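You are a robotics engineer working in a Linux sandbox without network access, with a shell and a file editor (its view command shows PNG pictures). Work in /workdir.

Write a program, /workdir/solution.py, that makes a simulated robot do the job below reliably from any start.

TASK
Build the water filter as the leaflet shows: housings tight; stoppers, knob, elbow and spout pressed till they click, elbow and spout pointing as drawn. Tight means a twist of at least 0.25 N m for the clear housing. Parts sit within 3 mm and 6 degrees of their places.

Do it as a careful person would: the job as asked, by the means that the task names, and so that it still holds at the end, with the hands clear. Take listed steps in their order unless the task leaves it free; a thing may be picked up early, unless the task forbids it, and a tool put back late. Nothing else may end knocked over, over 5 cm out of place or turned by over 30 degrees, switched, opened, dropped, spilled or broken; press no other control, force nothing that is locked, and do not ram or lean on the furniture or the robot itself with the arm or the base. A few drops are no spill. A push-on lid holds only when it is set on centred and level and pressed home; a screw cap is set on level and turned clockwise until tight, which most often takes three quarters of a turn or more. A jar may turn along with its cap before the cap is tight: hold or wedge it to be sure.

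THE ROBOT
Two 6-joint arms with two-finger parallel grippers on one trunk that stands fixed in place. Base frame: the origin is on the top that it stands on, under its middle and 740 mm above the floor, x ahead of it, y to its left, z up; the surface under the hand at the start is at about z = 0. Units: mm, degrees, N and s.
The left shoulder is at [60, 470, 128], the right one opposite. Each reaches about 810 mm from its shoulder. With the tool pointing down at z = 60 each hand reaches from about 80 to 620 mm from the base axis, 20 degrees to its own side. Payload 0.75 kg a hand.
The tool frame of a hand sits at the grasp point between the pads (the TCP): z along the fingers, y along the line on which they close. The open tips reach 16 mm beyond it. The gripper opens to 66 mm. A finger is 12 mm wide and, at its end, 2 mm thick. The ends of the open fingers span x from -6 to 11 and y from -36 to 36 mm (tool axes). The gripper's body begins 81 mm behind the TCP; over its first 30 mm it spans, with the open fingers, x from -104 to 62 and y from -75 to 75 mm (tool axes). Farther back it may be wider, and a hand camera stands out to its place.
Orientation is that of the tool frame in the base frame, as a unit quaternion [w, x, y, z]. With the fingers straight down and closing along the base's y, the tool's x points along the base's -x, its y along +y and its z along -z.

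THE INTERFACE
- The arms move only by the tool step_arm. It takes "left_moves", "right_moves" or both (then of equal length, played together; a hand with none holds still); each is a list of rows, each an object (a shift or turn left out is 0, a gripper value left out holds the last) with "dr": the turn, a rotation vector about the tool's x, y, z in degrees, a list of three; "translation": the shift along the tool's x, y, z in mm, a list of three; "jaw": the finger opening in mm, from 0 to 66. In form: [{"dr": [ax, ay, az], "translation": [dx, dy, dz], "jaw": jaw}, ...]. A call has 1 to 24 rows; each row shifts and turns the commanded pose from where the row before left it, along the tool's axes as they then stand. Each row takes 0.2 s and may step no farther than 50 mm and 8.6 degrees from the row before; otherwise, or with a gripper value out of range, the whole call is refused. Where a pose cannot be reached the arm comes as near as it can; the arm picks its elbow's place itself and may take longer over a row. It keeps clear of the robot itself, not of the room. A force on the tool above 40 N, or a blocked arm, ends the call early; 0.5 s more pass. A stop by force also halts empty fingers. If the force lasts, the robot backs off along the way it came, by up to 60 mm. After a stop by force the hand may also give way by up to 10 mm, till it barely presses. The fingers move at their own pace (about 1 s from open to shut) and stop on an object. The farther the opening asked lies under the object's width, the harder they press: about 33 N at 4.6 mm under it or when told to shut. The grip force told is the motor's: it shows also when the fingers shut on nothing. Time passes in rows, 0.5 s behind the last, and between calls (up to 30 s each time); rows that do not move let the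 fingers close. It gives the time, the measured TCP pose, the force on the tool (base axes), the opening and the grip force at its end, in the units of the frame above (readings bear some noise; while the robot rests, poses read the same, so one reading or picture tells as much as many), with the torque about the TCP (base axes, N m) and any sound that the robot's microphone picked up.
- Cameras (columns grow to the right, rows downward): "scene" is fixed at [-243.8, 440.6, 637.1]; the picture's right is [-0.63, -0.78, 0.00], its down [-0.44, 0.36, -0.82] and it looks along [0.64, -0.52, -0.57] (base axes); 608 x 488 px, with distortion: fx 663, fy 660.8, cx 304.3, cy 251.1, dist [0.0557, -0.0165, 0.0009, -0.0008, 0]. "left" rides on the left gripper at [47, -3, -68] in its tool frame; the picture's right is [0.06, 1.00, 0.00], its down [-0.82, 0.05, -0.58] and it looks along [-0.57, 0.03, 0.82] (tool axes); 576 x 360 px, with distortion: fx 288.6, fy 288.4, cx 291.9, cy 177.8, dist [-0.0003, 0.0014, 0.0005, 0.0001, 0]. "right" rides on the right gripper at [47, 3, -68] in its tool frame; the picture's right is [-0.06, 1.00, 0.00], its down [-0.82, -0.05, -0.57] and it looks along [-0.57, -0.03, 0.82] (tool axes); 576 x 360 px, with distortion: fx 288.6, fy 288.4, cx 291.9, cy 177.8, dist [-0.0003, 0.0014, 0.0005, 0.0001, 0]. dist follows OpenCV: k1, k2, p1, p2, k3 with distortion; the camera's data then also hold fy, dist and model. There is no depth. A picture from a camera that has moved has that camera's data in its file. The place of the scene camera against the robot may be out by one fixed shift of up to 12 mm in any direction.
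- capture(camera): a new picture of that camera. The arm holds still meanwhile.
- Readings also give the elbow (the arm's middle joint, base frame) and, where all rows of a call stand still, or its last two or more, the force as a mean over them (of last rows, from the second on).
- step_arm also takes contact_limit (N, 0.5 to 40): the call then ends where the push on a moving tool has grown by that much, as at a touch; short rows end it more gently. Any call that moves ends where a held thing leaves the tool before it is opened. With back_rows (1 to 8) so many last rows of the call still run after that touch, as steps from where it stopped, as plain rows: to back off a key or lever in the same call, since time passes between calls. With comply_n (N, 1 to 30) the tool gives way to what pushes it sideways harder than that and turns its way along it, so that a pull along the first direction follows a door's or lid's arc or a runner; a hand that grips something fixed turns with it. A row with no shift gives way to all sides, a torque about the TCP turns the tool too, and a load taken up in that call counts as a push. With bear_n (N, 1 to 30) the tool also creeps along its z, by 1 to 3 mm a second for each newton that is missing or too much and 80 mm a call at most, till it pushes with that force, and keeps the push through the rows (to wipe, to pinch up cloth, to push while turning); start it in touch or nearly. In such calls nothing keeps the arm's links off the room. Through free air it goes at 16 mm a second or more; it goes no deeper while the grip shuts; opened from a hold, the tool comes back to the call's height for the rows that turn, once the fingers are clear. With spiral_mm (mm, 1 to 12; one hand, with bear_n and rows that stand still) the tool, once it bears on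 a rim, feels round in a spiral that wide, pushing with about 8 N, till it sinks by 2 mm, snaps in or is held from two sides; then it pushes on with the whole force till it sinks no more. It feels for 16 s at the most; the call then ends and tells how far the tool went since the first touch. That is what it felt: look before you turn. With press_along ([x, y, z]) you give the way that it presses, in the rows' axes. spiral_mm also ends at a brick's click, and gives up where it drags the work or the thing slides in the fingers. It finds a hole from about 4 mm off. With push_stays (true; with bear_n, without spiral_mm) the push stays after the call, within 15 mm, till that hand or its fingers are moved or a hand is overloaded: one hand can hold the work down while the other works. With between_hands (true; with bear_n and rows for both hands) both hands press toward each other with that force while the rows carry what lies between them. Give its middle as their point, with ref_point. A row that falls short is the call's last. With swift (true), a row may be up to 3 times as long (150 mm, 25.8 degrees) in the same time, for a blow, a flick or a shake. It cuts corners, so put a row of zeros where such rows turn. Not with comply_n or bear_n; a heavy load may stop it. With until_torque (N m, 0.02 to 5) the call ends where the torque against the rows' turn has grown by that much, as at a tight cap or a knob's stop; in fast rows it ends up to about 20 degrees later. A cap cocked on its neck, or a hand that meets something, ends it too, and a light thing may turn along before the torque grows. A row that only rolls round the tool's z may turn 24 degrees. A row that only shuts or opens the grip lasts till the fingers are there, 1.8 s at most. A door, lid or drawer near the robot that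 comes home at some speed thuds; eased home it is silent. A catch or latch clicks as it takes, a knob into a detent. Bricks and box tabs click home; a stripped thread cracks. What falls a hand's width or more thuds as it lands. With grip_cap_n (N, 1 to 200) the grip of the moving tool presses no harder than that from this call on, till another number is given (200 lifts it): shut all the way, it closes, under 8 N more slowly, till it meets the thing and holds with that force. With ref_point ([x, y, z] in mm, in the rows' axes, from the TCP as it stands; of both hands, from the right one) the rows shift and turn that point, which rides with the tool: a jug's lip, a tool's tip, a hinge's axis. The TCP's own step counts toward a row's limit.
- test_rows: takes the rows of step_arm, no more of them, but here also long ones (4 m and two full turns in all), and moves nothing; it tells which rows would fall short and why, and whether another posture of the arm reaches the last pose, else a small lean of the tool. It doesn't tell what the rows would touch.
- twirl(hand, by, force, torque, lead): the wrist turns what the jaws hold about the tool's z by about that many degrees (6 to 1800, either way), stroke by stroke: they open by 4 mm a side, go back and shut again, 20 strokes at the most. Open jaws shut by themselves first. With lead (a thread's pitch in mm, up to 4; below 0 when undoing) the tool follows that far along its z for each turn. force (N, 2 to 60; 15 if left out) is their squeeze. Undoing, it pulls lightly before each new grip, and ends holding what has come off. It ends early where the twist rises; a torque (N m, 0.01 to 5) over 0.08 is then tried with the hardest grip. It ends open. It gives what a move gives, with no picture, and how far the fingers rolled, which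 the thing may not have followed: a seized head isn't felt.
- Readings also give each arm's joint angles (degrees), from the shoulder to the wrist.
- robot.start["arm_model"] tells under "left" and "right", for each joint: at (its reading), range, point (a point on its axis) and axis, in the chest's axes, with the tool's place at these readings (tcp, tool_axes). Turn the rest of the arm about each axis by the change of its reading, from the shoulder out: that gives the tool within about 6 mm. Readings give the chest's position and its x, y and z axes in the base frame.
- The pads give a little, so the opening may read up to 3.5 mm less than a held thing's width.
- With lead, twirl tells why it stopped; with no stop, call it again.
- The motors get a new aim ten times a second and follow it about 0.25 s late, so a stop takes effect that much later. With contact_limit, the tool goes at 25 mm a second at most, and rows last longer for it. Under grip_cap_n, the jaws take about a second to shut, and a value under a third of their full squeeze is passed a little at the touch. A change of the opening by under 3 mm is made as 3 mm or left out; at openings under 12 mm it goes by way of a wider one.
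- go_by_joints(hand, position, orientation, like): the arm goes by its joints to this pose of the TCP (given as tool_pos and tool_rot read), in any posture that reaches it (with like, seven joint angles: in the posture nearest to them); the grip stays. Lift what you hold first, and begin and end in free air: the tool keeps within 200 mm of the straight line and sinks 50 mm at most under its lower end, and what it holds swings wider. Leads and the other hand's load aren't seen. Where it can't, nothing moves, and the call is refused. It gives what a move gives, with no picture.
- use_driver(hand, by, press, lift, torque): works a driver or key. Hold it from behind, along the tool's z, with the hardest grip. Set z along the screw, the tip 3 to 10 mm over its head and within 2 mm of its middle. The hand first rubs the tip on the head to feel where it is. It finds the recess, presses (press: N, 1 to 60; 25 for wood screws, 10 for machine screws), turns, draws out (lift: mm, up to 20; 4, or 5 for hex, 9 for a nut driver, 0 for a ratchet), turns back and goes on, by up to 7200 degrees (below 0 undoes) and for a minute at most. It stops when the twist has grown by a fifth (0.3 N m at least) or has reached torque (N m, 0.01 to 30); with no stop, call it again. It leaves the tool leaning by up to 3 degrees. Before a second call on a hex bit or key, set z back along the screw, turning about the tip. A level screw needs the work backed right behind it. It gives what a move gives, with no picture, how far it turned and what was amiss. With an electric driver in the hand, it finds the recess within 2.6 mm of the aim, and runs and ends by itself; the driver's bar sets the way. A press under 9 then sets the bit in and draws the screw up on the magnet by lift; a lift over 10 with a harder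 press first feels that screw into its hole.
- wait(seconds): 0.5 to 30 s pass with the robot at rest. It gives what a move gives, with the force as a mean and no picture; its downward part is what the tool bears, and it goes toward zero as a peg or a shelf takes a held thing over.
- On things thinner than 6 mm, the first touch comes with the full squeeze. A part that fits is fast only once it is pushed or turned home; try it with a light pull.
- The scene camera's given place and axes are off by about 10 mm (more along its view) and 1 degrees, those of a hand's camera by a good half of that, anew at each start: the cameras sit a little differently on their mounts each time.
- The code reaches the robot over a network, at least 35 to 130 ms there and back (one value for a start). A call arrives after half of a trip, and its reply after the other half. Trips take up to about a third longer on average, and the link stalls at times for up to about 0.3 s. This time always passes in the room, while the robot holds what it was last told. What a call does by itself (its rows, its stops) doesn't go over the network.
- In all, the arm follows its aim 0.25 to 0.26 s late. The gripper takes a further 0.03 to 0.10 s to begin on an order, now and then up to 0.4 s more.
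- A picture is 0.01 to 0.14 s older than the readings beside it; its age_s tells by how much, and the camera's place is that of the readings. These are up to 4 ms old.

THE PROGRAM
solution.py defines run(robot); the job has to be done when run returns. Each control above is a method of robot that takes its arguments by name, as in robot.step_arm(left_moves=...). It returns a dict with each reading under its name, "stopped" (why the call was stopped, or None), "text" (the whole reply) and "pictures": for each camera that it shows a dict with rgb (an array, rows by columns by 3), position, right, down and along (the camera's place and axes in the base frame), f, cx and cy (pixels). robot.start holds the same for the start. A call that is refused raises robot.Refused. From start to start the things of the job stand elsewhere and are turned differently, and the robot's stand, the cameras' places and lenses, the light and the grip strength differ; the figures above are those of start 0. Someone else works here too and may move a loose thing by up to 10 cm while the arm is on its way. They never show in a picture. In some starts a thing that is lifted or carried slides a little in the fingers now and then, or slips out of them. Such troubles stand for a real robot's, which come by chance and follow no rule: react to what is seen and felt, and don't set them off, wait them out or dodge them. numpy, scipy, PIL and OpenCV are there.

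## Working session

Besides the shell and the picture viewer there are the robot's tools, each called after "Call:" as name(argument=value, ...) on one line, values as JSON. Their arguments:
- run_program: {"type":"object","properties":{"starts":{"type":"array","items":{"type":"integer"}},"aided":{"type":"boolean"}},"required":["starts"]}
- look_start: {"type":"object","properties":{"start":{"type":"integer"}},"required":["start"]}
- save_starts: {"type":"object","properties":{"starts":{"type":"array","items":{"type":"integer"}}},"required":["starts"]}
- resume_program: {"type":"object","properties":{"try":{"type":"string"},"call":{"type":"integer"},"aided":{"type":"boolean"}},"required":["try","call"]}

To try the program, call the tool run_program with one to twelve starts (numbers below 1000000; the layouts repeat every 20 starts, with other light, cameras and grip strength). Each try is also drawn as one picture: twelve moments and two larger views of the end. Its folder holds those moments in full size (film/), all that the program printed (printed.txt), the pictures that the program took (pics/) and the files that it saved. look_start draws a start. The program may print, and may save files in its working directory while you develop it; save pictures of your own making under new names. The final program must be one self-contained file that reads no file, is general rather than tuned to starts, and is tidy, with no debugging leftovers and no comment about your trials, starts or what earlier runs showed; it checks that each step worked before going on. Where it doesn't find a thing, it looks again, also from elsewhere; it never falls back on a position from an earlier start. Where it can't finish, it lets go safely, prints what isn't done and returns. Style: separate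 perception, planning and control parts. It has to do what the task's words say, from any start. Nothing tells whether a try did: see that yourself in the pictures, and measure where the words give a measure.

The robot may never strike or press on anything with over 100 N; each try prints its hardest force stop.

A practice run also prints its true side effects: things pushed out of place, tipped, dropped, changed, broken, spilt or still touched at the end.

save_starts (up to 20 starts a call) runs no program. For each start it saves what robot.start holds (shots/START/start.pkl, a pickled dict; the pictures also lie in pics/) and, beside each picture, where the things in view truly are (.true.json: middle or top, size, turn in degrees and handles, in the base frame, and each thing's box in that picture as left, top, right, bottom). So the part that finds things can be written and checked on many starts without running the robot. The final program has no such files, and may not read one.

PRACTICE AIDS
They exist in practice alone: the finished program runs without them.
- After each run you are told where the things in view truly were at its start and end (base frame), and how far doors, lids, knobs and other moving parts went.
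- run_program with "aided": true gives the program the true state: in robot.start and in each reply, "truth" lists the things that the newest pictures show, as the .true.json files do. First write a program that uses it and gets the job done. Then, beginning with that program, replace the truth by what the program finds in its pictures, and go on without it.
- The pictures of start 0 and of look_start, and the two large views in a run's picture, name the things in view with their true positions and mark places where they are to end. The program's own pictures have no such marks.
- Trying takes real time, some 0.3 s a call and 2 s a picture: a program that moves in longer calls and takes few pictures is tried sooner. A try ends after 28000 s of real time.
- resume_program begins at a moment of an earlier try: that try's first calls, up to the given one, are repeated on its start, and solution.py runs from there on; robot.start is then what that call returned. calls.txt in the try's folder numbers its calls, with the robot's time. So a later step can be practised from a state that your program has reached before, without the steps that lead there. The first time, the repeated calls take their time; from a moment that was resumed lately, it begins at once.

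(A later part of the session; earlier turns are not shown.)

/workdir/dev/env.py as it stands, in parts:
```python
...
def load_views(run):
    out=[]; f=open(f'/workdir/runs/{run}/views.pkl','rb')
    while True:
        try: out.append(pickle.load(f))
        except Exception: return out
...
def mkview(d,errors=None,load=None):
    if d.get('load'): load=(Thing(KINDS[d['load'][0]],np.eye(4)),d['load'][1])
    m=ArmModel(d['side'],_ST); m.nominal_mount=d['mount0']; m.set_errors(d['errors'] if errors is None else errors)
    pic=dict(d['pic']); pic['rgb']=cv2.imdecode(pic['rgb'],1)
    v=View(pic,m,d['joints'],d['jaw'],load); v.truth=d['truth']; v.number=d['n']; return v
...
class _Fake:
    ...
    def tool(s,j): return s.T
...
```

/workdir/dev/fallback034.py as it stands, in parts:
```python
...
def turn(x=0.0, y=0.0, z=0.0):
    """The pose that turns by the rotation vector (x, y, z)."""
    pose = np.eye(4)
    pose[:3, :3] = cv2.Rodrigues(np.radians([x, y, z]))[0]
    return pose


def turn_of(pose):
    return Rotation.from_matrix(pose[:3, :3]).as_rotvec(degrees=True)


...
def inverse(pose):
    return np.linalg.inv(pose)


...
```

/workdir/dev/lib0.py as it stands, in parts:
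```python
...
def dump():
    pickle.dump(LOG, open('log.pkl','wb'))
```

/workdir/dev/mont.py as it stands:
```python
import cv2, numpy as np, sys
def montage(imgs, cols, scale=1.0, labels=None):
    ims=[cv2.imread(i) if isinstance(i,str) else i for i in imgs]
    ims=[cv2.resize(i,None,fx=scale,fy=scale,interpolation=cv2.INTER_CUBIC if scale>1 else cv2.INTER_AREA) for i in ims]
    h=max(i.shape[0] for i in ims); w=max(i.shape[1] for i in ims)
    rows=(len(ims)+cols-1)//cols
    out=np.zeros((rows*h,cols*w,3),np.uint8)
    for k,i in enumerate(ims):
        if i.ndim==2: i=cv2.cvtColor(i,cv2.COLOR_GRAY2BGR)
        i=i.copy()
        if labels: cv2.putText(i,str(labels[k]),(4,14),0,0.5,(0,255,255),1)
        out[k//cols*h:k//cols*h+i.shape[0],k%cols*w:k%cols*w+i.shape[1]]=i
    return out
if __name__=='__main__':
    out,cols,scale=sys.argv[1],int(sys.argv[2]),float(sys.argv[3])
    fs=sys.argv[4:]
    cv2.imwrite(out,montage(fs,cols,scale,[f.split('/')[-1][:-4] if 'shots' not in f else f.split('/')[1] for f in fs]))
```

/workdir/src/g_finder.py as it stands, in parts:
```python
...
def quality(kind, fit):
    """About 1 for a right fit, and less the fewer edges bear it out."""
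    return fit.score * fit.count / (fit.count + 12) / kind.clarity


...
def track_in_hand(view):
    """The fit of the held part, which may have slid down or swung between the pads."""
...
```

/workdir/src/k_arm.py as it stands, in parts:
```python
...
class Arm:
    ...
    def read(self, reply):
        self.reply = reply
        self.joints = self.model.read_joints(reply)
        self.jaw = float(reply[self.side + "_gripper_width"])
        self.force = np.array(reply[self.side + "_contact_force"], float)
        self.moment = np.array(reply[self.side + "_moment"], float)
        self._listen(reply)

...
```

View /workdir/view/a.jpg

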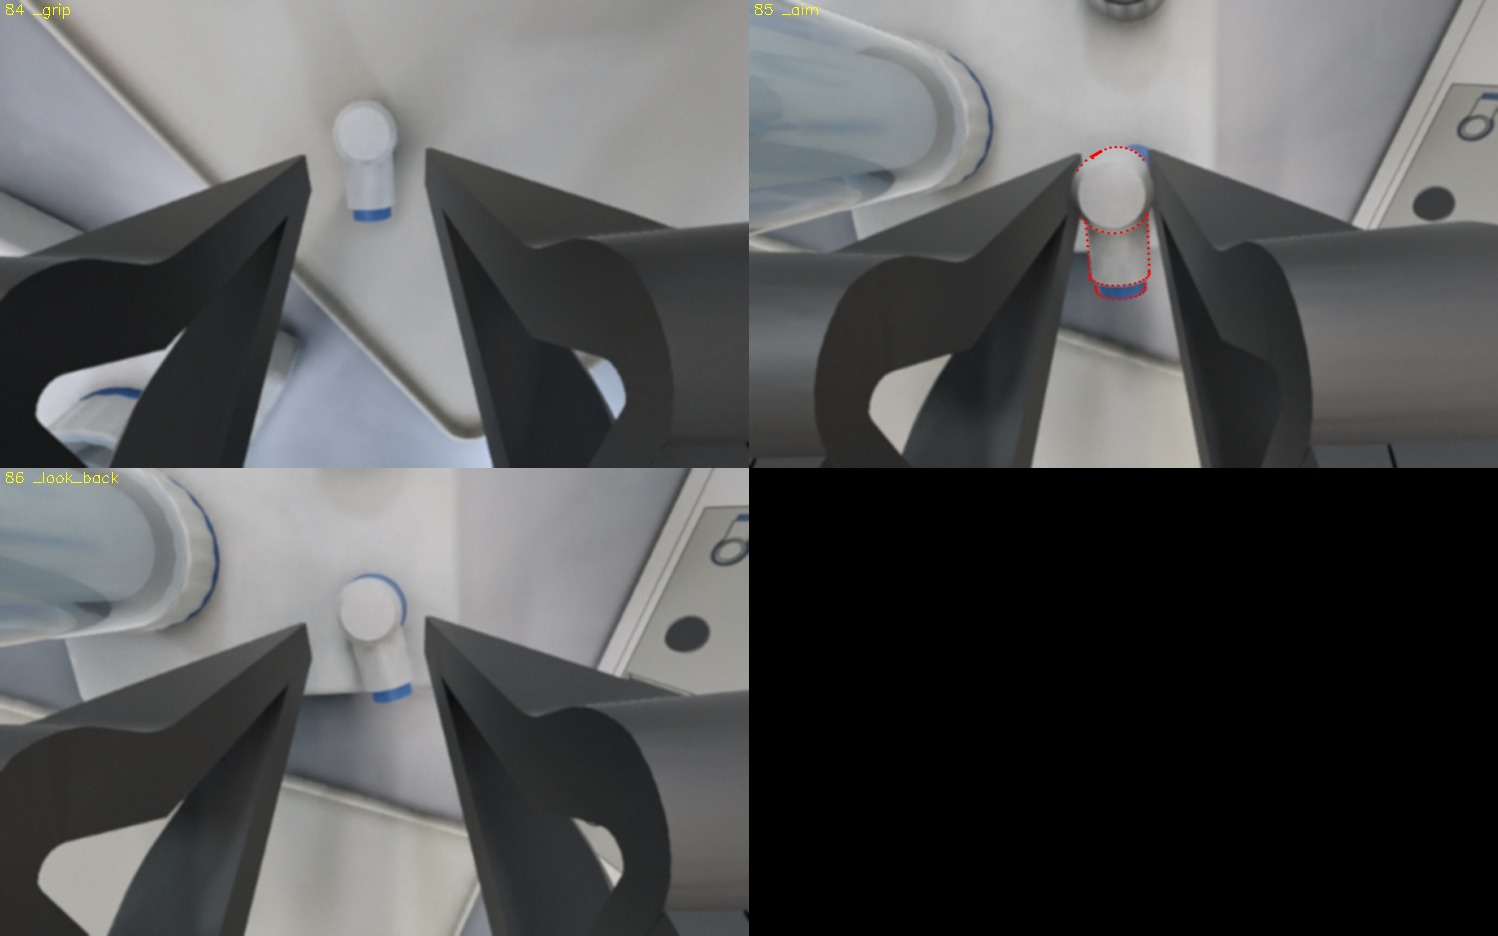

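```bash
cd /workdir && cat src/i_planner.py
```

```text
# =============================================================================
# Planning, part two: free paths, and how to take a part and where to put it.
# =============================================================================

JOINTS_LOW = np.array([-110.0, -75.0, 21.0, -125.0, 10.0, -171.0])
JOINTS_HIGH = np.array([110.0, 68.0, 165.0, 125.0, 123.5, 171.0])
HAND_DOWN = turn(y=180)
PAD_MIDDLE, PAD_HALF = 2.5, 4.7
SIGHT_ANGLE = 27.0
APPROACH = 30.0
HOVER = 14.0
PATH_MARGIN = 20.0
MOVE_COST = 6.0
OUT_OF_QUESTION = 1e6


class Failure(Exception):
    """A step did not work; the text says why."""


class NoWay(Failure):
    """The arms cannot get there."""


class Lost(Failure):
    """A thing is not where it was thought to be."""

    def __init__(self, thing):
        super().__init__(f"the {thing.kind.name} is not where it was")
        self.thing = thing


class GiveUp(Exception):
    """The job cannot be finished; the text says why."""


def reachable(joints, slack=0.0):
    """Whether the joints are within their ranges, with wrist and fingers well away from the waist's axis."""
    _, shoulder, elbow, roll, bend, _ = np.radians(np.moveaxis(joints, -1, 0))
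    forearm = shoulder + elbow
    wrist_out = 300 * (np.sin(shoulder + 0.2) + np.sin(forearm))
    fingers_out = wrist_out + 200 * (np.sin(forearm) * np.cos(bend) + np.cos(forearm) * np.sin(bend) * np.cos(roll))
    in_range = ((joints > JOINTS_LOW - slack) & (joints < JOINTS_HIGH + slack)).all(-1)
    return in_range & (np.minimum(wrist_out - 90, fingers_out - 120) > -5 * slack)


class Router:
    """Finds a path of straight pieces in joint space that keeps an arm and its load clear."""

    def __init__(self, world, model, hand, skip=None):
        self.world, self.model, self.hand, self.skip = world, model, hand, skip

    def route(self, start, goal):
        ends = self._gaps(np.array([start, goal]))
        random = np.random.default_rng(0)
        paths = [[start, *first, *second[::-1], goal] for first in self._exits(start) for second in self._exits(goal)]
        paths.sort(key=lambda path: self._lengths(path).sum() + 30 * len(path))
        for path in paths[:200]:
            middle = (path[0] + path[-1]) / 2 + random.normal(size=6) * (10, 10, 15, 15, 15, 30) - (0, 35, 0, 0, 0, 0)
            if reachable(middle):
                paths.append(path[:len(path) // 2] + [middle] + path[len(path) // 2:])
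        best, best_ease = None, 0.35
        for path in paths:
            ease = self._ease(path, ends)
            if ease >= 1:
                return path[1:]
            if ease > best_ease + 0.05:
                best, best_ease = path[1:], ease
        if best is None:
            raise NoWay("there is no free path for the arm")
        return best

    def _gaps(self, joints):
        return arm_gaps(self.world, self.model, joints, self.hand, self.skip)

    def _exits(self, joints):
        """Ways out of a posture: straight up or back along the fingers, then up by the shoulder."""
        tool = self.model.tool(joints)
        poses = [shift(z=rise) @ tool for rise in (30, 70, 130)] + [tool @ shift(z=-70)]
        firsts = [[]] + [[row] for row in self.model.joints_for(np.array(poses))
                         if reachable(row) and np.abs(row - joints).max() < 70]
        exits = list(firsts)
        for first in firsts:
            raised = [(first or [joints])[0] - (0, angle, 0, 0, 0, 0) for angle in (10, 22, 40)]
            exits += [first + [row] for row in raised if reachable(row)]
        return exits

    @staticmethod
    def _lengths(path):
        """Roughly how far the hand's edges travel on each piece."""
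        return length(np.diff(path, axis=0) * (9, 7, 6, 3, 4, 1.8))

    def _ease(self, path, ends):
        """The least ratio of free space to wanted space; near its ends a path may be as tight as they are."""
        way = np.r_[0, np.cumsum(self._lengths(path) + 1e-6)]
        stops = np.linspace(0, way[-1], 3 + int(way[-1] / 14))
        joints = np.column_stack([np.interp(stops, way, column) for column in np.transpose(path)])
        wanted = np.minimum(ends[0] - 1 + 0.08 * stops, ends[1] - 1 + 0.08 * (way[-1] - stops))
        wanted = np.minimum(wanted, PATH_MARGIN)
        return (1 + (self._gaps(joints) - wanted) / np.maximum(wanted, 3.0)).min()


def vantage(world, model, hand, target, wish, skip=None):
    """Joint angles from which the hand's camera has a free sight of a point, as near to a wish as can be.

    The wish is the distance, the lean of the sight line away from the shoulder and sideways, and the spin about it.
    """
    options = grid_of(wish[0] * np.array([0.8, 1.0, 1.2, 1.45]), range(-30, 66, 10), range(-40, 41, 10),
                      range(-160, 161, 20))
    options = options[np.argsort(length((options - wish) / (0.2 * wish[0], 10, 10, 50)))]
    frame = shift(*target) @ turn(z=heading(target - model.root[:3, 3]))
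    from_eye = turn(y=SIGHT_ANGLE) @ shift(*-model.mount[:3, 3])
    for batch in np.array_split(options, 40):
        eyes = np.array([frame @ turn(y=-outward) @ turn(x=sideways) @ HAND_DOWN @ turn(z=spin) @ shift(z=-distance)
                         for distance, outward, sideways, spin in batch])
        joints = model.joints_for(eyes @ from_eye)
        for eye, row in zip(eyes[reachable(joints, -2.0)], joints[reachable(joints, -2.0)]):
            if (row[1] > -45 and row[2] > 32 and model.links(row)[4][2, 3] < 620
                    and arm_gaps(world, model, row, hand, skip) > 22
                    and not behind(world.all(*CARTRIDGES, HOUSING), eye[:3, 3], target - 45 * eye[None, :3, 2]).any()):
                return row
    raise NoWay(f"the {model.side} hand's camera cannot get a sight of the place")


class Hold:
    """One grasp: the pose of the tool in the frame of the part, and how far back the hand is free of the part."""

    def __init__(self, kind, pinch, yaw, lean):
        sin, cos = abs(np.sin(np.radians(lean))), np.cos(np.radians(lean))
        self.pinch, self.lean = pinch, lean
        pads = pinch.frame @ shift(z=pinch.tip + (FINGER_TIP - pinch.depth) * cos + PAD_HALF * sin) @ turn(z=yaw)
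        lowest_edge = 0.0 if pinch.grips else 0.8 * PAD_HALF * np.sign(lean)
        self.tool = pads @ turn(y=-lean) @ HAND_DOWN @ shift(-PAD_MIDDLE - lowest_edge, 0, -pinch.depth)
        backs = np.arange(0.0, 130.0, 5.0)
        tools = np.array([self.tool @ shift(z=-back) for back in backs])
        balls = np.array([carried(tools, hand_balls(jaw)) for jaw in (0.0, pinch.opening)])
        shut, opened = (distance_to(kind.solids, balls[..., :3]) - balls[..., 3]).min(-1)
        self.retreat = max(APPROACH, backs[shut < 8].max(initial=0.0) + 5)
        self.is_clear = opened.min() > 2.0


@functools.cache
def holds_of(kind, *pinches):
    """All grasps in which the hand, coming in along its fingers, keeps clear of the part itself."""
    holds = [Hold(kind, pinch, yaw, lean)
             for pinch in pinches or kind.pinches for yaw in pinch.yaws for lean in pinch.leans]
    return [hold for hold in holds if hold.is_clear]


@functools.cache
def pokes_of(kind):
    """The ways to press with the fingertips: shut on a part's top, or astride the spout's tube on its collar."""
    yaws = range(0, kind.symmetry or 1, 20)
    if kind is SPOUT:
        return holds_of(kind, Pinch(12, 46, FINGER_TIP, yaws=yaws, leans=range(-60, 61, 10), play=4.5, grips=False))
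    top = kind.skin[:, 2].max()
    return holds_of(kind, Pinch(0, top + 4, FINGER_TIP, yaws=yaws, leans=range(-30, 31, 10), play=0.0, grips=False))


class Place:
    """A pose for a part. Its sockets are the things that it must fit into there, and how deep is its depth."""

    def __init__(self, pose, sockets=(), cost=0.0, depth=0.0):
        self.pose, self.sockets, self.cost, self.depth = pose, sockets, cost, depth


class Move:
    """One arm takes a thing with one hold and puts it down: the part's poses at both ends."""

    def __init__(self, thing, side, hold, source, start, place, end, cost):
        self.thing, self.side, self.hold, self.cost = thing, side, hold, cost
        self.source, self.start, self.place, self.end = source, start, place, end


class Planner:
    """Chooses arm and grasp, and puts in stops on the way where one grasp will not do."""

    def __init__(self, world, models):
        self.world, self.models = world, models
        self.shunned = collections.Counter()

    def shun(self, move):
        """Makes the grasp of a move that has failed dearer, so that another one is tried."""
        self.shunned[move.thing, move.side, move.hold] += 3.0

    def stance_costs(self, model, thing, tools, pinch, retreat, depth):
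        """The cost of taking or leaving a part at each tool pose, with the ways in and out."""
        ways = [tools @ shift(z=-back) for back in np.linspace(0, retreat, 4)]
        ways += [shift(z=rise) @ tools for rise in np.linspace(0, depth + HOVER, 3 + int(depth / 30))[1:]]
        joints = model.joints_for(np.stack(ways, 1))
        costs = np.full(len(tools), OUT_OF_QUESTION)
        steady = (np.abs(joints - joints[:, :1]) < 50).all((1, 2))
        usable = np.flatnonzero(reachable(joints).all(1) & steady & (tools[:, 2, 2] < 0.1))
        if len(usable):
            low = self.world.gaps(carried(tools[usable], hand_balls(pinch.opening)), thing).min(1)
            usable = usable[low > 0.0]
        if not len(usable):
            return costs
        joints = joints[usable]
        gaps = np.minimum(arm_gaps(self.world, model, joints[:, :4], hand_balls(pinch.opening), thing, False).min(1),
                          arm_gaps(self.world, model, joints[:, 4:], hand_balls(pinch.width), thing, False).min(1))
        gaps = np.minimum(gaps, arm_gaps(self.world, model, joints[:, 0], PALM_BALLS, thing))
        lean = np.degrees(np.arccos(np.clip(-tools[usable, 2, 2], -1, 1)))
        room = np.minimum(joints - JOINTS_LOW, JOINTS_HIGH - joints).min(1)
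        strain = (lean / 45) ** 2 + (joints[:, 0, 3] / 80) ** 2 + np.exp(-room / (4, 4, 9, 4, 4, 4)) @ (1, 0.6, 2, 1, 0.6, 0.6)
        costs[usable] = np.where(gaps > 0.0, strain + 8 * np.exp(-gaps / 2) + 0.5 * np.exp(-gaps / 12), OUT_OF_QUESTION)
        return costs

    def _table(self, thing, holds, place, lift):
        """For each arm and hold: the least cost at this place, and the twin pose of the part that has it."""
        place.depth = self.world.depth_of(thing, place.pose)
        poses = shift(z=lift + self.world.sunk(thing.kind, place.pose)) @ place.pose @ thing.kind.twins
        costs = np.empty((len(self.models), len(holds), len(poses)))
        for pinch, retreat in {(hold.pinch, hold.retreat) for hold in holds}:
            rows = [k for k, hold in enumerate(holds) if (hold.pinch, hold.retreat) == (pinch, retreat)]
            tools = np.array([poses @ holds[k].tool for k in rows]).reshape(-1, 4, 4)
            for number, model in enumerate(self.models):
                found = self.stance_costs(model, thing, tools, pinch, retreat, place.depth)
                costs[number, rows] = found.reshape(len(rows), -1) + pinch.cost
        dislikes = [[self.shunned[thing, model.side, hold] for hold in holds] for model in self.models]
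        return (costs.min(2) + dislikes).ravel(), costs.argmin(2).ravel()

    def next_move(self, things, seat):
        """The first move of the cheapest way to bring one of these like things to the seat.

        Those that have fallen on the base go first, as they may lie in the way.
        """
        fallen = [thing for thing in things if self.world.floor(thing.middle) == DECK]
        moves = [self._first_move(thing, seat, []) for thing in fallen or things]
        best = min(moves, key=lambda move: move.cost)
        if best.cost > 2 * MOVE_COST + 2:
            best = self._first_move(best.thing, seat, self._stops(best.thing, seat.pose[:3, 3]))
        return best if best.cost < OUT_OF_QUESTION else self._make_room(best.thing, seat)

    def _make_room(self, thing, seat):
        """A move that takes another part out of the way of this one."""
        def nearness(kind, pose):
            return length(apply(pose, kind.skin) - thing.middle).min()

        others = [other for other in self.world.loose(*PARTS) if other is not thing]
        for other in sorted(others, key=lambda other: nearness(other.kind, other.pose))[:4]:
            pose, other.pose = other.pose, shift(z=2000)
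            helps = self._first_move(thing, seat, self._stops(thing, seat.pose[:3, 3])).cost < OUT_OF_QUESTION
            other.pose = pose
            stops = self._stops(other, other.middle) if helps else []
            for stop in sorted(stops, key=lambda stop: -length(Thing(other.kind, stop.pose).middle - thing.middle)):
                move = self._first_move(other, stop, [])
                if move.cost < OUT_OF_QUESTION and apart(other.kind, stop.pose, pose) > 20:
                    return move
        raise NoWay(f"no grasp brings the {thing.kind.name} to its seat")

    def best_stance(self, thing, holds, places, side=None):
        """The cheapest way for one arm, or either, to have a thing at one of the places with one of the holds."""
        moves = []
        for place in places:
            costs, twins = self._table(thing, holds, place, thing.kind.drop)
            for choice in np.flatnonzero(costs < OUT_OF_QUESTION):
                pose = place.pose @ thing.kind.twins[twins[choice]]
                moves.append(Move(thing, self.models[choice // len(holds)].side, holds[choice % len(holds)],
                                  place, pose, place, pose, costs[choice] + place.cost))
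        moves = [move for move in moves if side in (None, move.side)]
        if not moves:
            raise NoWay(f"the hand has no room at the {thing.kind.name}")
        return min(moves, key=lambda move: move.cost)

    def pressing_stance(self, thing):
        return self.best_stance(thing, pokes_of(thing.kind), [Place(thing.pose)])

    def steering_stance(self, thing):
        """A grasp that sets which way a part points. The spout's round stem would roll, so it is taken by its arch."""
        holds = holds_of(SPOUT, *ARCH_PINCHES) if thing.kind is SPOUT else holds_of(thing.kind)
        return self.best_stance(thing, holds, [Place(thing.pose)])

    def set_aside(self, thing, hold, side):
        """A move that puts down a held thing at a safe place."""
        return self.best_stance(thing, [hold], self._stops(thing, thing.middle), side)

    def _first_move(self, thing, seat, stops):
        kind, holds = thing.kind, holds_of(thing.kind)
        places = [Place(level_twin(kind, thing.pose)), seat] + stops
        takes = [self._table(thing, holds, place, 0.0) for place in places]
        puts = [self._table(thing, holds, place, kind.drop) for place in places] if kind.drop else takes
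        take_costs = np.array([costs for costs, _ in takes])
        put_costs = np.array([MOVE_COST + place.cost + costs * (1.5 if place.sockets else 1)
                              for place, (costs, _) in zip(places, puts)])
        steps = take_costs[:, None] + put_costs
        totals, following = dijkstra(steps.min(2).T, indices=1, return_predecessors=True)
        there = following[0]
        choice = steps[0, there].argmin()
        return Move(thing, self.models[choice // len(holds)].side, holds[choice % len(holds)],
                    places[0], places[0].pose @ kind.twins[takes[0][1][choice]],
                    places[there], places[there].pose @ kind.twins[puts[there][1][choice]], totals[0])

    def _stops(self, thing, toward):
        """Places where the thing can be left in order to take it anew."""
        kind, stops = thing.kind, []
        others = np.array([other.pose[:3, 3] for other in self.world.all(*PARTS) if other is not thing])
        for racks, cost in ((RACKS, 0.0), (SPARE_RACKS, 1.5 * MOVE_COST)):
            for rack in racks[kind][1] if kind in racks else []:
                owner = self.world.all(racks[kind][0])[0]
                if length(others - apply(owner.pose, rack)).min() > (45 if kind is RING else 20):
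                    stops += [Place(owner.pose @ shift(*rack) @ turn(z=yaw), [owner], cost)
                              for yaw in range(0, kind.symmetry or 1, 20)]
        for rest in kind.rests[:2]:
            upright = rest[2, 2] > 0.99
            if kind is SPOUT or (not upright and not kind.symmetry and thing.pose[2, 2] > 0.9):
                continue
            middle = Thing(kind, rest).middle * (1, 1, 0)
            size = length((apply(rest, kind.skin) - middle)[:, :2]).max()
            for spot in self._free_spots(thing, toward, size, 8 if upright else 3):
                stops += [Place(shift(*spot) @ turn(z=yaw) @ shift(*-middle) @ rest, cost=0.0 if upright else 1.0)
                          for yaw in range(0, (kind.symmetry or 1) if upright else 360, 30)]
        return stops

    def _free_spots(self, thing, toward, size, count):
        """Spots of bare table or tray, well apart, first those that both arms reach best."""
        spots = grid_of(np.arange(120, 500, 15), np.arange(-560, 420, 15), [0])
        spots[:, 2] = self.world.floor(spots)
        spots = spots[spots[:, 2] < DECK]
        room = self.world.gaps(as_balls(spots + 6 * UP, size), thing, floor=False)
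        reach = np.max([length((spots - model.root[:3, 3])[:, :2]) for model in self.models], axis=0)
        merit = reach + 0.1 * length(spots - toward) - 5 * room
        spots, chosen = spots[room > 10][np.argsort(merit[room > 10])], []
        while len(spots) and len(chosen) < count:
            chosen.append(spots[0])
            spots = spots[length(spots - spots[0]) > 480 / count]
        return chosen

    def screw_stroke(self, thing):
        """The arm, the hold and the tool poses of the longest clockwise stroke on an upright part."""
        pose = shift(*thing.pose[:3, 3])
        turns = np.array([pose @ turn(z=-angle) for angle in range(0, 360, 10)])
        best, best_merit = None, 0.0
        for model in self.models:
            for hold in holds_of(thing.kind):
                costs = self.stance_costs(model, thing, turns @ hold.tool, hold.pinch, hold.retreat, 0.0)
                joints = model.joints_for(turns @ hold.tool)
                smooth = (costs < 5) & (np.roll(costs, -1) < 5) & (np.abs(np.roll(joints, -1, 0) - joints).max(1) < 30)
                for first in np.flatnonzero(smooth & ~np.roll(smooth, 1)):
                    steps = np.argmin(np.roll(smooth, -first))
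                    merit = steps / (1 + abs(hold.lean) / 20) - 0.1 * costs[first]
                    if merit > best_merit:
                        best, best_merit = (model.side, hold, -10.0 * first, 10.0 * steps), merit
        if best is None:
            raise NoWay(f"no hand can turn the {thing.kind.name}")
        return best


def askew(thing, seat):
    """By what angle a part that isn't round points off the way of its seat."""
    return abs(wrap(heading(thing.pose[:3, 0]) - heading(seat[:3, 0]))) if thing.kind.symmetry else 0.0


def level_twin(kind, pose):
    """For a round part, the same pose with its y axis level."""
    if kind.symmetry or abs(pose[2, 2]) > 0.999:
        return pose
    across = unit(np.cross(UP, pose[:3, 2]))
    return from_axes(np.cross(across, pose[:3, 2]), across, pose[:3, 2], pose[:3, 3])
```

```bash
cd /workdir && cat src/k_arm.py src/l_rig.py src/h_world.py
```

```text
# =============================================================================
# Control, part one: moving one soft arm to true poses.
# =============================================================================

JOINT_STIFFNESS = np.radians([150.0, 350.0, 250.0, 40.0, 55.0, 12.0])
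JAW_OPEN = 66.0
BORNE = 22.0


class Stopped(Failure):
    """A motion did not get to its end."""


class Stiff(Stopped):
    """A turn ended because the twist against it grew."""


class Arm:
    """Sends rows to one arm, keeps track of what it was told and closes the loop on its readings."""

    def __init__(self, robot, side):
        self.robot, self.side = robot, side
        self.model = ArmModel(side, robot.start)
        self.work, self.held, self.hold = None, None, None
        self.sag = np.zeros(6)
        self.read(robot.start)
        self._forget_command()

    def read(self, reply):
        self.reply = reply
        self.joints = self.model.read_joints(reply)
        self.jaw = float(reply[self.side + "_gripper_width"])
        self.force = np.array(reply[self.side + "_contact_force"], float)
        self.moment = np.array(reply[self.side + "_moment"], float)
        self._listen(reply)

    def _listen(self, reply):
        """A click at any moment tells that the part that this arm works on has gone home."""
        heard = " ".join(line for line in reply.get("text", "").splitlines() if line.startswith("heard"))
        if self.work and self.work.kind.clicks and ("snap" in heard or "click" in heard):
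            self.work.clicked = True

    def _forget_command(self):
        self.command = self.model.nominal_tool(self.joints)
        self.goal, self.leaning = self.joints.copy(), np.zeros(6)

    @property
    def aim(self):
        return solve_chain(self.model.nominal_root, self.command)

    @property
    def play(self):
        """How far friction lets each joint lag; at the shoulder it grows with the reach."""
        reach = length(self.model.links(self.goal)[4][:2, 3] - self.model.root[:2, 3])
        return np.array([0.09, 0.0014 * reach, 0.27, 0.06, 0.08, 0.06])

    @property
    def tool(self):
        return self.model.tool(self.joints)

    @property
    def in_hand(self):
        """The pose of the held part in the tool frame."""
        return inverse(self.hold.tool)

    @property
    def balls(self):
        """The hand and what it holds, for keeping clear of things."""
        load = [as_balls(apply(self.in_hand, self.held.kind.skin), 2.0)] if self.held else []
        return np.vstack([hand_balls(self.jaw)] + load)

    def joints_for(self, poses):
        joints = self.model.joints_for(poses)
        if not reachable(joints, 5.0).all():
            raise NoWay(f"the {self.side} arm cannot reach the pose")
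        return joints

    def look(self):
        reply = self.robot.capture(camera=self.side)
        self._listen(reply)
        return View(reply["pictures"][self.side], self.model, self.joints, self.jaw, self.held and (self.held, self.in_hand))

    def send(self, rows, **options):
        for first in range(0, len(rows), 24):
            self.read(self.robot.step_arm(**{self.side + "_moves": rows[first:first + 24]}, **options))
            stopped = self.reply["stopped"] or ("out of reach" if "out of reach" in self.reply["text"] else None)
            if stopped:
                self._forget_command()
                if "torque grew" in stopped:
                    raise Stiff(stopped)
                self.sag = np.zeros(6)
            if self.held and ("left the tool" in self.reply["text"] or self.jaw < 0.4 * self.hold.pinch.width):
                thing, self.held = self.held, None
                thing.pose = self.tool @ self.in_hand
                thing.pose[2, 3] -= apply(thing.pose, thing.kind.skin)[:, 2].min()
                raise Lost(thing)
            if stopped:
                raise Stopped(f"the {self.side} arm stopped: {stopped}")

    def drive(self, aims, step, least=1, **options):
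        """Leads the command through these joint angles. The robot takes rows to a tenth."""
        aims, rows = np.clip(aims, np.maximum(self.model.limits[:, 0], JOINTS_LOW - 6), self.model.limits[:, 1]), []
        for here, there in zip([self.aim, *aims], aims):
            probe = self.model.nominal_tool(np.linspace(here, there, 7))
            moves = np.array([to_vector(inverse(a) @ b) for a, b in zip(probe, probe[1:])])
            count = 6 * max(length(moves[:, :3]).max() / step, length(moves[:, 3:]).max() / min(7.8, step))
            for pose in self.model.nominal_tool(np.linspace(here, there, max(least, int(np.ceil(count))) + 1)[1:]):
                move = np.round(to_vector(inverse(self.command) @ pose), 1)
                self.command = self.command @ from_vector(move)
                rows.append({"translation": move[:3].tolist(), "dr": move[3:].tolist()})
        self.send(rows, **options)

    def follow(self, path, step=35.0, learn=0.6, **options):
        """Goes through joint angles, leading each joint by its sag and play, and learns the sag."""
        aims, last = [], self.joints
        for goal in path:
            self.leaning = np.clip(self.leaning + (goal - last) / 0.12, -1, 1)
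            aims.append(goal + self.sag + self.play * self.leaning)
            self.goal = last = goal
        self.drive(aims, step, **options)
        self.sag += learn * np.clip(self.goal - self.joints, -1.5, 1.5)

    def glide(self, pose, step=15.0, learn=0.6):
        """Goes to a true pose in a straight line."""
        start = self.model.tool(self.goal)
        move = to_vector(inverse(start) @ pose)
        count = max(1, int(np.ceil(max(length(move[:3]) / (0.9 * step), length(move[3:]) / 6.5))))
        poses = np.array([blend(start, pose, (k + 1) / count) for k in range(count)])
        self.follow(self.joints_for(poses), step, learn)

    def bear(self, pose, force, point=(0, 0, 0)):
        """Holds a pose while this point of the tool frame pushes with a force, given in base axes."""
        self.goal = self.joints_for(pose)
        levers = np.degrees(joint_motions(self.model.links(self.goal), shift(*apply(pose, point)))[:3]) / 1000
        strain = levers.T @ force / JOINT_STIFFNESS
        self.leaning = np.clip(self.leaning + strain / 0.2, -1, 1)
        self.drive([self.goal + self.sag + self.play * self.leaning + strain], 4.0, 2)

    def ease(self):
        """Stops pushing, and stays where the hand is."""
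        with contextlib.suppress(Stopped, NoWay):
            self.bear(self.tool, np.zeros(3))

    def settle(self, pose, point=(0, 0, 0), sideways=0.6, upward=1.5, tries=6):
        """Corrects until this point of the tool frame rests where the pose puts it, or something bears the hand."""
        for _ in range(tries):
            miss = apply(pose, point) - apply(self.tool, point)
            if length(miss[:2]) < sideways and abs(miss[2]) < upward and length(turn_of(inverse(pose) @ self.tool)) < 1:
                break
            self.glide(pose)
            if self.force[2] > BORNE:
                break

    def set_jaw(self, opening, force=None):
        for _ in range(3):
            with contextlib.suppress(Stopped):
                return self.send([{"jaw": float(opening)}], **({} if force is None else {"grip_cap_n": force}))
        raise Stopped(f"the {self.side} hand's fingers are held up")


PARKED = np.array([0.0, -25.0, 85.0, 0.0, 105.0, 0.0])


class Rig:
    """Both arms among the things on the table. One works while the other is parked."""

    def __init__(self, robot):
        self.arms = {side: Arm(robot, side) for side in ("left", "right")}
        self.models = [arm.model for arm in self.arms.values()]
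        self.world = World()

    def use(self, side):
        """Parks the other arm and gives this one."""
        for arm in self.arms.values():
            if arm.side != side:
                self.park(arm)
        return self.arms[side]

    def park(self, arm):
        if np.abs(arm.goal - PARKED).max() > 1:
            self.travel(arm, PARKED)

    def travel(self, arm, joints):
        for stop in Router(self.world, arm.model, arm.balls, arm.held).route(arm.goal, joints):
            arm.follow([stop], 40.0)

    def approach(self, arm, tool, opening):
        """Brings the hand to a pose with its fingers this far apart; it travels with the narrower opening."""
        if opening < arm.jaw - 2:
            arm.set_jaw(opening)
        self.travel(arm, arm.joints_for(tool))
        if opening > arm.jaw + 1:
            arm.set_jaw(opening)

    def views_of(self, target, distance):
        """Pictures of a place from three sides, by the nearest empty hand that can see it."""
        empty = [arm for arm in self.arms.values() if not arm.held]
        for arm in sorted(empty, key=lambda arm: abs(length(target - arm.model.root[:3, 3]) - 350)):
            views = []
            for wish in ((0, 20, 50), (30, 0, 0), (0, -20, -50)):
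                with contextlib.suppress(NoWay):
                    views.append(self.look_at(arm.side, target, (distance, *wish)))
            if len(views) > 1:
                return views
        return []

    def look_at(self, side, target, wish):
        arm = self.use(side)
        hand = np.vstack([arm.balls, hand_balls(JAW_OPEN)])
        with contextlib.suppress(Stopped):
            self.travel(arm, vantage(self.world, arm.model, hand, np.array(target, float), wish, arm.held))
        if arm.jaw < JAW_OPEN - 4 and not arm.held:
            arm.set_jaw(JAW_OPEN)
        return arm.look()


# =============================================================================
# Planning, part one: what stands where, and how near an arm comes to it.
# =============================================================================

FINGER_TIP = 15.7
TABLE_GIVE = 2.0
FAR_ENOUGH = 30.0
LEAFLET = Kind("leaflet", [Box((0, -900, -80), (500, 900, 0))])
TRUNK = Kind("trunk", [post(0, 0, 0, 900, 65)] + [post(60, y, 0, 95, 125) for y in (-470, 470)])
PARKED_ARM = [Box((-130, -60, -60), (60, 60, 350)), Box((-130, -75, 235), (380, 75, 520))]
UNEXPLORED = Kind("unexplored space", [Box((100, -750, 0), (600, 600, 175))])


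class Thing:
    """One part, tray or obstacle. It is mounted once it sits on the base, and sure while its pose is trusted."""

    def __init__(self, kind, pose):
        self.kind, self.pose = kind, pose
        self.mounted, self.clicked, self.sure = False, False, True

    @property
    def middle(self):
        return apply(self.pose, (self.kind.bounds.low + self.kind.bounds.high) / 2)


class World:
    """All things that have been found. Until the table is explored, the space over it counts as taken."""

    def __init__(self):
        self.things = [Thing(TRUNK, np.eye(4))]
        self.unexplored = self.add(UNEXPLORED, np.eye(4))
        self.leaflet = self.add(LEAFLET, shift(450) @ turn(y=-58))

    def add(self, kind, pose):
        self.things.append(Thing(kind, pose))
        return self.things[-1]

    def all(self, *kinds):
        return [thing for thing in self.things if thing.kind in kinds]

    @property
    def base(self):
        return self.all(BASE)[0]

    def mark_explored(self):
        """Frees the space over the table. The leaflet leans against the wall right behind the trays."""
        self.things.remove(self.unexplored)
        self.leaflet.pose[0, 3] = np.mean([tray.pose[0, 3] for tray in self.all(*TRAYS)]) + TRAY_HALF[0] - 5

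    def move(self, moved, pose):
        """Gives a thing a new pose. Trays and base stay level, and the base takes along what is mounted on it."""
        change = (pose if moved.kind.pinches else self.at_rest(moved.kind, pose)) @ inverse(moved.pose)
        for thing in self.things:
            if thing is moved or (thing.mounted and moved.kind is BASE):
                thing.pose = change @ thing.pose

    def floor(self, points):
        """The height of the table, tray or base under each point."""
        heights = np.zeros(np.shape(points)[:-1])
        for thing in self.all(*TRAYS, BASE):
            half, top = (BASE_HALF, DECK) if thing.kind is BASE else (TRAY_HALF, TRAY_TOP)
            heights = np.where((np.abs(apply(inverse(thing.pose), points)[..., :2]) < half).all(-1), top, heights)
        return heights

    def at_rest(self, kind, pose):
        """The pose nearest to this one in which such a thing rests flat on a floor or rack."""
        rest = min(kind.rests, key=lambda rest: angle_between(rest[2, :3], pose[2, :3]))
        middle, up = Thing(kind, pose).middle, pose[:3, :3] @ rest[2, :3]
        level = shift(*middle) @ turn(*unit(np.cross(up, UP)) * angle_between(up, UP)) @ shift(*-middle) @ pose
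        floors = [self.floor(middle) if kind.pinches else 0.0] + [RING_RACKS[0][2], NECK_TOP] * (kind is RING)
        level[2, 3] = rest[2, 3] + min(floors, key=lambda floor: abs(floor + rest[2, 3] - level[2, 3]))
        return level

    def sunk(self, kind, pose):
        """How deep a pose that is measured too low would put a part in its floor."""
        skin = apply(pose, kind.skin)
        return np.clip(self.floor(skin.mean(0)) - skin[:, 2].min(), 0, 5)

    def seats(self, kind):
        return [self.base.pose @ seat for step in STEPS for part, seat in step if part is kind]

    def blockers(self, *skip):
        """The things that may hide others."""
        return [thing for thing in self.all(BASE, *PARTS) if thing not in skip]

    def loose(self, *kinds):
        return [thing for thing in self.all(*kinds) if not thing.mounted]

    def gaps(self, balls, skip=None, floor=True):
        """The free space round each ball (x, y, z, radius), up to FAR_ENOUGH. It may leave out the floors."""
        points, radii = balls[..., :3].reshape(-1, 3), balls[..., 3].ravel()
        gaps = np.full(len(points), FAR_ENOUGH)
        if floor:
            gaps = np.minimum(gaps, points[:, 2] + TABLE_GIVE - radii)
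        for thing in self.things:
            if thing is skip:
                continue
            bounds = thing.kind.bounds
            top = apply(thing.pose, bounds.skin())[:, 2].max()
            near = np.flatnonzero(points[:, 2] - radii < top + gaps)
            local = apply(inverse(thing.pose), points[near])
            close = bounds.distance(local) - radii[near] < gaps[near]
            near, local = near[close], local[close]
            if len(near):
                solids = [solid for solid in thing.kind.solids if floor or solid is not TRAY_SOLIDS[0]]
                gaps[near] = np.minimum(gaps[near], distance_to(solids, local) - radii[near])
        return gaps.reshape(balls.shape[:-1])

    def depth_of(self, thing, pose):
        """How far the thing has to rise from this pose to be free of all that is round it."""
        rises = np.arange(0.0, 160.0, 4.0)
        points = apply(pose, thing.kind.skin) + rises[:, None, None] * UP
        free = self.gaps(as_balls(points), thing).min(1) > 3.5
        return max(0.0, rises[free.argmax()] - 4.0)


def as_balls(points, radius=0.0):
    return np.concatenate([points, np.full(np.shape(points)[:-1] + (1,), radius)], -1)


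def finger_balls():
    """Balls along the four long edges of a finger; y counts outward from the pad."""
    balls = []
    for back in (0.8, 5, 10, 16, 23, 31, 40, 50, 60):
        radius = 0.9 + 0.1 * back
        balls += [(x, y, FINGER_TIP - back, radius)
                  for x in (-1.8 - 0.36 * back + radius, 8.3 + 0.2 * back - radius)
                  for y in (0.1 * back + radius, 2.0 + 0.44 * back - radius)]
    return np.array(balls + [(16, 20, -53, 13), (-16, 20, -53, 14), (8, 28, -66, 14), (-16, 30, -66, 16)])


FINGER_BALLS = finger_balls()
PALM_BALLS = np.array(
    [(x, y, -85.5, 13) for x in (-6, 6) for y in range(-63, 64, 14)]
    + [(*corner, 5) for corner in grid_of((-14, 14), (-71, 71), (-94, -77))]
    + [(51, y, -83, 17) for y in (-8, 8)] + [(x, y, -113, 23) for x in (-91, -72) for y in (-6, 6)]
    + [(28, 0, -98, 18), (-13, 0, -118, 36), (0, 0, -155, 40), (0, 0, -195, 42)], float)
LINK_BALLS = {1: np.array([(0, 0, 160, 45), (0, 0, 225, 45), (15, 0, 290, 50)], float),
              2: np.array([(0, 0, z, 45) for z in range(0, 300, 45)], float)}


def hand_balls(jaw):
    finger = FINGER_BALLS + (0, jaw / 2, 0, 0)
    return np.vstack([finger, finger * (1, -1, 1, 1), PALM_BALLS])


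def carried(poses, balls):
    """These balls as each of many poses carries them."""
    points = balls[:, :3] @ np.swapaxes(poses[..., :3, :3], -1, -2) + poses[..., None, :3, 3]
    return np.concatenate([points, np.broadcast_to(balls[:, 3:], points.shape[:-1] + (1,))], -1)


def arm_gaps(world, model, joints, hand, skip=None, floor=True):
    """The least free space round the whole arm for each row of joint angles, with the other arm parked."""
    links = model.links(joints)
    balls = np.concatenate([carried(links[number], balls) for number, balls in {**LINK_BALLS, 5: hand}.items()], -2)
    to_other_arm = distance_to(PARKED_ARM, balls[..., :3] - model.root[:3, 3] * (1, -1, 1)) - balls[..., 3]
    return np.minimum(world.gaps(balls, skip, floor), to_other_arm).min(-1)
```

```bash
cd /workdir && sed -n '/^class Fitter/,/^class FingerFitter/p' src/e_vision.py; sed -n '/^def spread_of/,/^def track/p' src/g_finder.py; grep -n "def quality" -A6 src/*.py
```

```text
class Fitter:
    """Finds the pose of one shape in some views. Blockers are things that may hide it."""

    def __init__(self, views, solids, blockers=(), in_hand=False):
        self.views, self.solids, self.blockers, self.in_hand = views, solids, blockers, in_hand

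    def contours(self, pose, pixel_step):
        found = []
        for view in self.views:
            in_camera = inverse(view.pose) @ pose
            eye = inverse(in_camera)[:3, 3]
            distance = max(60.0, min(solid.distance(eye) for solid in self.solids))
            points, tangents = outline_of(self.solids, eye, distance * pixel_step / view.focal[0])
            seen = self._visible(view, apply(pose, points)) if len(points) else []
            if np.sum(seen) >= 6:
                found.append(Contour(view, points[seen], tangents[seen], in_camera))
        return found

    def _visible(self, view, points):
        local = apply(inverse(view.pose), points)
        pixels = view.project(local)
        seen = sample(view.past_fingers if self.in_hand else view.free, pixels) > 0.99
        if self.in_hand:
            between = np.abs(apply(inverse(view.tool), points)[:, 1]) < view.jaw / 2 - 0.5
            seen |= between & (sample(view.inside, pixels) > 0.99)
        seen &= local[:, 2] > 15
        seen[seen] = ~behind(self.blockers, view.pose[:3, 3], points[seen])
        return seen

    def colour_share(self, colour, points):
        """The share of these points that show this colour, where they are in sight."""
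        shown = [value for view in self.views
                 for value in sample(view.colours[colour], view.pixels(points))[self._visible(view, points)]]
        return (sum(shown) + 0.1) / (len(shown) + 0.1)

    def fit(self, guess, covariance, tries=3):
        """The best fit near a guess; the covariance is that of the guess, in its own frame."""
        starts = [(np.zeros(6), 3.0)] + self._starts(guess, covariance, tries)
        fits = [self.refine(guess @ from_vector(move), guess, covariance, reach) for move, reach in starts]

        def merit(fit):
            move = to_vector(inverse(guess) @ fit.pose)
            return fit.score * fit.count / (fit.count + 10) - 0.004 * move @ np.linalg.solve(covariance, move)

        return max(fits, key=merit)

    def fit_nearest(self, guess, covariances):
        """The fit under the first covariance, unless a later and wider one bears out clearly more edges."""
        best = self.fit(guess, covariances[0], 1)
        for covariance in covariances[1:]:
            if best.score < 0.8:
                fit = self.fit(guess, covariance)
                if fit.score > best.score + 0.1 and fit.score * fit.count > best.score * best.count + 12:
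                    best = fit
        return best

    def _starts(self, guess, covariance, tries):
        """Promising moves away from the guess, by a random search that narrows down."""
        contours = self.contours(guess, 7.0) if tries else []
        if not contours:
            return []
        motion = np.vstack([contour.motion.reshape(-1, 6) for contour in contours])
        metric = 2 * motion.T @ motion / len(motion)
        doubt = np.sqrt(np.trace(metric @ covariance))
        random, root = np.random.default_rng(0), np.linalg.cholesky(covariance)
        moves = random.normal(size=(int(np.clip(100 * doubt, 300, 5000)), 6)) @ root.T
        moves[0] = 0
        blurs = [4.0, 4.0, 2.0, 2.0] if doubt > 12 else [2.0, 2.0, 1.2]
        for level, blur in enumerate(blurs):
            if level:
                nudges = random.normal(size=(len(moves), 120, 6)) @ root.T * 0.45 ** level
                nudges[:, 0] = 0
                moves = (moves[:, None] + nudges).reshape(-1, 6)
            merit = sum(contour.match(moves, blur, self.in_hand) for contour in contours)
            moves = distinct_best(moves, merit, metric, 1.5 * blur, 3 * tries)
        return [(move, min(3 + 0.2 * doubt, 10)) for move in moves[:tries]]

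    def refine(self, pose, guess, covariance, reach=3.0):
        """Draws the contour onto the nearest edges, by robust least squares."""
        stiffness = np.linalg.inv(covariance)
        for reach in np.geomspace(reach, 1.8, 5 if reach > 4.5 else 3):
            contours = self.contours(pose, 3.0)
            if not contours:
                return Fit(guess)
            edges = [c.view.find_edges(c.pixels, c.normals, round(2 * reach) / 2, self.in_hand) for c in contours]
            offsets, strengths = (np.concatenate(column) for column in zip(*edges))
            slope = np.vstack([contour.slope for contour in contours])
            home, move = to_vector(inverse(pose) @ guess), np.zeros(6)
            for _ in range(4):
                weights = strengths / (1 + ((offsets - slope @ move) / (0.3 * reach)) ** 2) ** 1.5
                information, pull = slope.T @ (weights[:, None] * slope), slope.T @ (weights * offsets)
                move = np.linalg.solve(information + stiffness, pull + stiffness @ home)
            pose = pose @ from_vector(move)
        borne_out = np.minimum(strengths * 5, 1) * np.exp(-0.5 * ((offsets - slope @ move) / 0.9) ** 2)
        return Fit(pose, float(borne_out.mean()), len(offsets), information, pull - information @ move)


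def behind(things, eye, points):
    """Which of the points are hidden from the eye by one of these things."""
    hidden = np.zeros(len(points), bool)
    for thing in things:
        back = inverse(thing.pose)
        local_eye, local = apply(back, eye), apply(back, points)
        near = thing.kind.bounds.blocks(local_eye, local, 0.0)
        if near.any():
            hidden[near] |= hidden_by(thing.kind.solids, local_eye, local[near], 0.3)
    return hidden


def distinct_best(moves, merit, metric, gap, count):
    """The best few moves that lie at least gap pixels from one another."""
    moves, chosen = moves[np.argsort(-merit)], []
    while len(moves) and len(chosen) < count:
        chosen.append(moves[0])
        apart = moves - moves[0]
        moves = moves[((apart @ metric) * apart).sum(1) > gap ** 2]
    return np.array(chosen)


def spread_about(frame, pose, spreads):
    """The covariance, in the pose's frame, of independent spreads along and about another frame's axes."""
    carry = carry_motion(inverse(pose) @ frame)
    return carry @ np.diag(np.square(spreads)) @ carry.T


class FingerFitter(Fitter):
def spread_of(kind, pose, sideways, upward, tilt, yaw):
    """The covariance of a pose that may be off by so much about the thing's middle."""
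    return spread_about(shift(*Thing(kind, pose).middle), pose, [sideways, sideways, upward, tilt, tilt, yaw])
src/g_finder.py:127:def quality(kind, fit):
src/g_finder.py-128-    """About 1 for a right fit, and less the fewer edges bear it out."""
src/g_finder.py-129-    return fit.score * fit.count / (fit.count + 12) / kind.clarity
src/g_finder.py-130-
src/g_finder.py-131-
src/g_finder.py-132-def nearest_twin(kind, pose, other):
src/g_finder.py-133-    """Of the poses that look the same as this one, the one that is turned least from the other."""
```

```bash
cd /workdir && cat > /tmp/t1.py <<'E'
exec(open('/workdir/dev/env.py').read())
import glob
S=[]
for r in sorted(glob.glob('/workdir/runs/0[34][0789]_*')):
    r=r.split('/')[-1]
    if not os.path.exists(f'/workdir/runs/{r}/views.pkl'): continue
    for d in load_views(r):
        if d['load'] and d['load'][0]=='elbow' and d['tag']=='_aim':
            v=mkview(d); P=v.tool@d['load'][1]
            if P[2,2]>.98 and P[2,3]>45: S.append((r,d))
pickle.dump(S,open('/tmp/elb.pkl','wb'))
for r,d in S:
    v=mkview(d); f0=track_in_hand(v); out=[]
    for a in (-20,-12,-6,0,6,12,20):
        v.load=(v.load[0],inverse(v.tool)@f0.pose@turn(z=a)); f=track_in_hand(v); out.append(turn_of(inverse(f0.pose)@f.pose)[2])
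    print(r,d['n'],round(d['jaw']),f'{quality(ELBOW,f0):.2f}',f0.count,np.round(out,1))
E
python3 /tmp/t1.py
```

```text
040_start80 85 16 1.35 175 [-19.   -0.2  -0.1   0.    0.1   0.2   0. ]
040_start84 78 34 1.10 131 [ 0.1 -0.2 -0.1  0.2  0.4  5.   4.8]
040_start87 80 17 0.94 132 [-2.3 -0.7 -0.1 -0.3  0.3 -1.9 -1. ]
040_start88 78 16 1.33 195 [-0.2 -0.2 -0.1  0.   0.1  0.2  0.1]
040_start90 98 16 0.86 111 [-19.9  -2.8  -0.5   0.2   0.6   1.1   2.4]
040_start94 86 17 1.21 222 [-0.  -0.1 -0.   0.1  0.1  0.2  0.2]
040_start97 75 34 1.01 165 [-1.6 -0.7 -0.3  0.3  0.9 11.5  0.6]
040_start99 79 16 1.06 135 [-1.  -0.5 -0.3 -0.   0.5  0.8  1.2]
```

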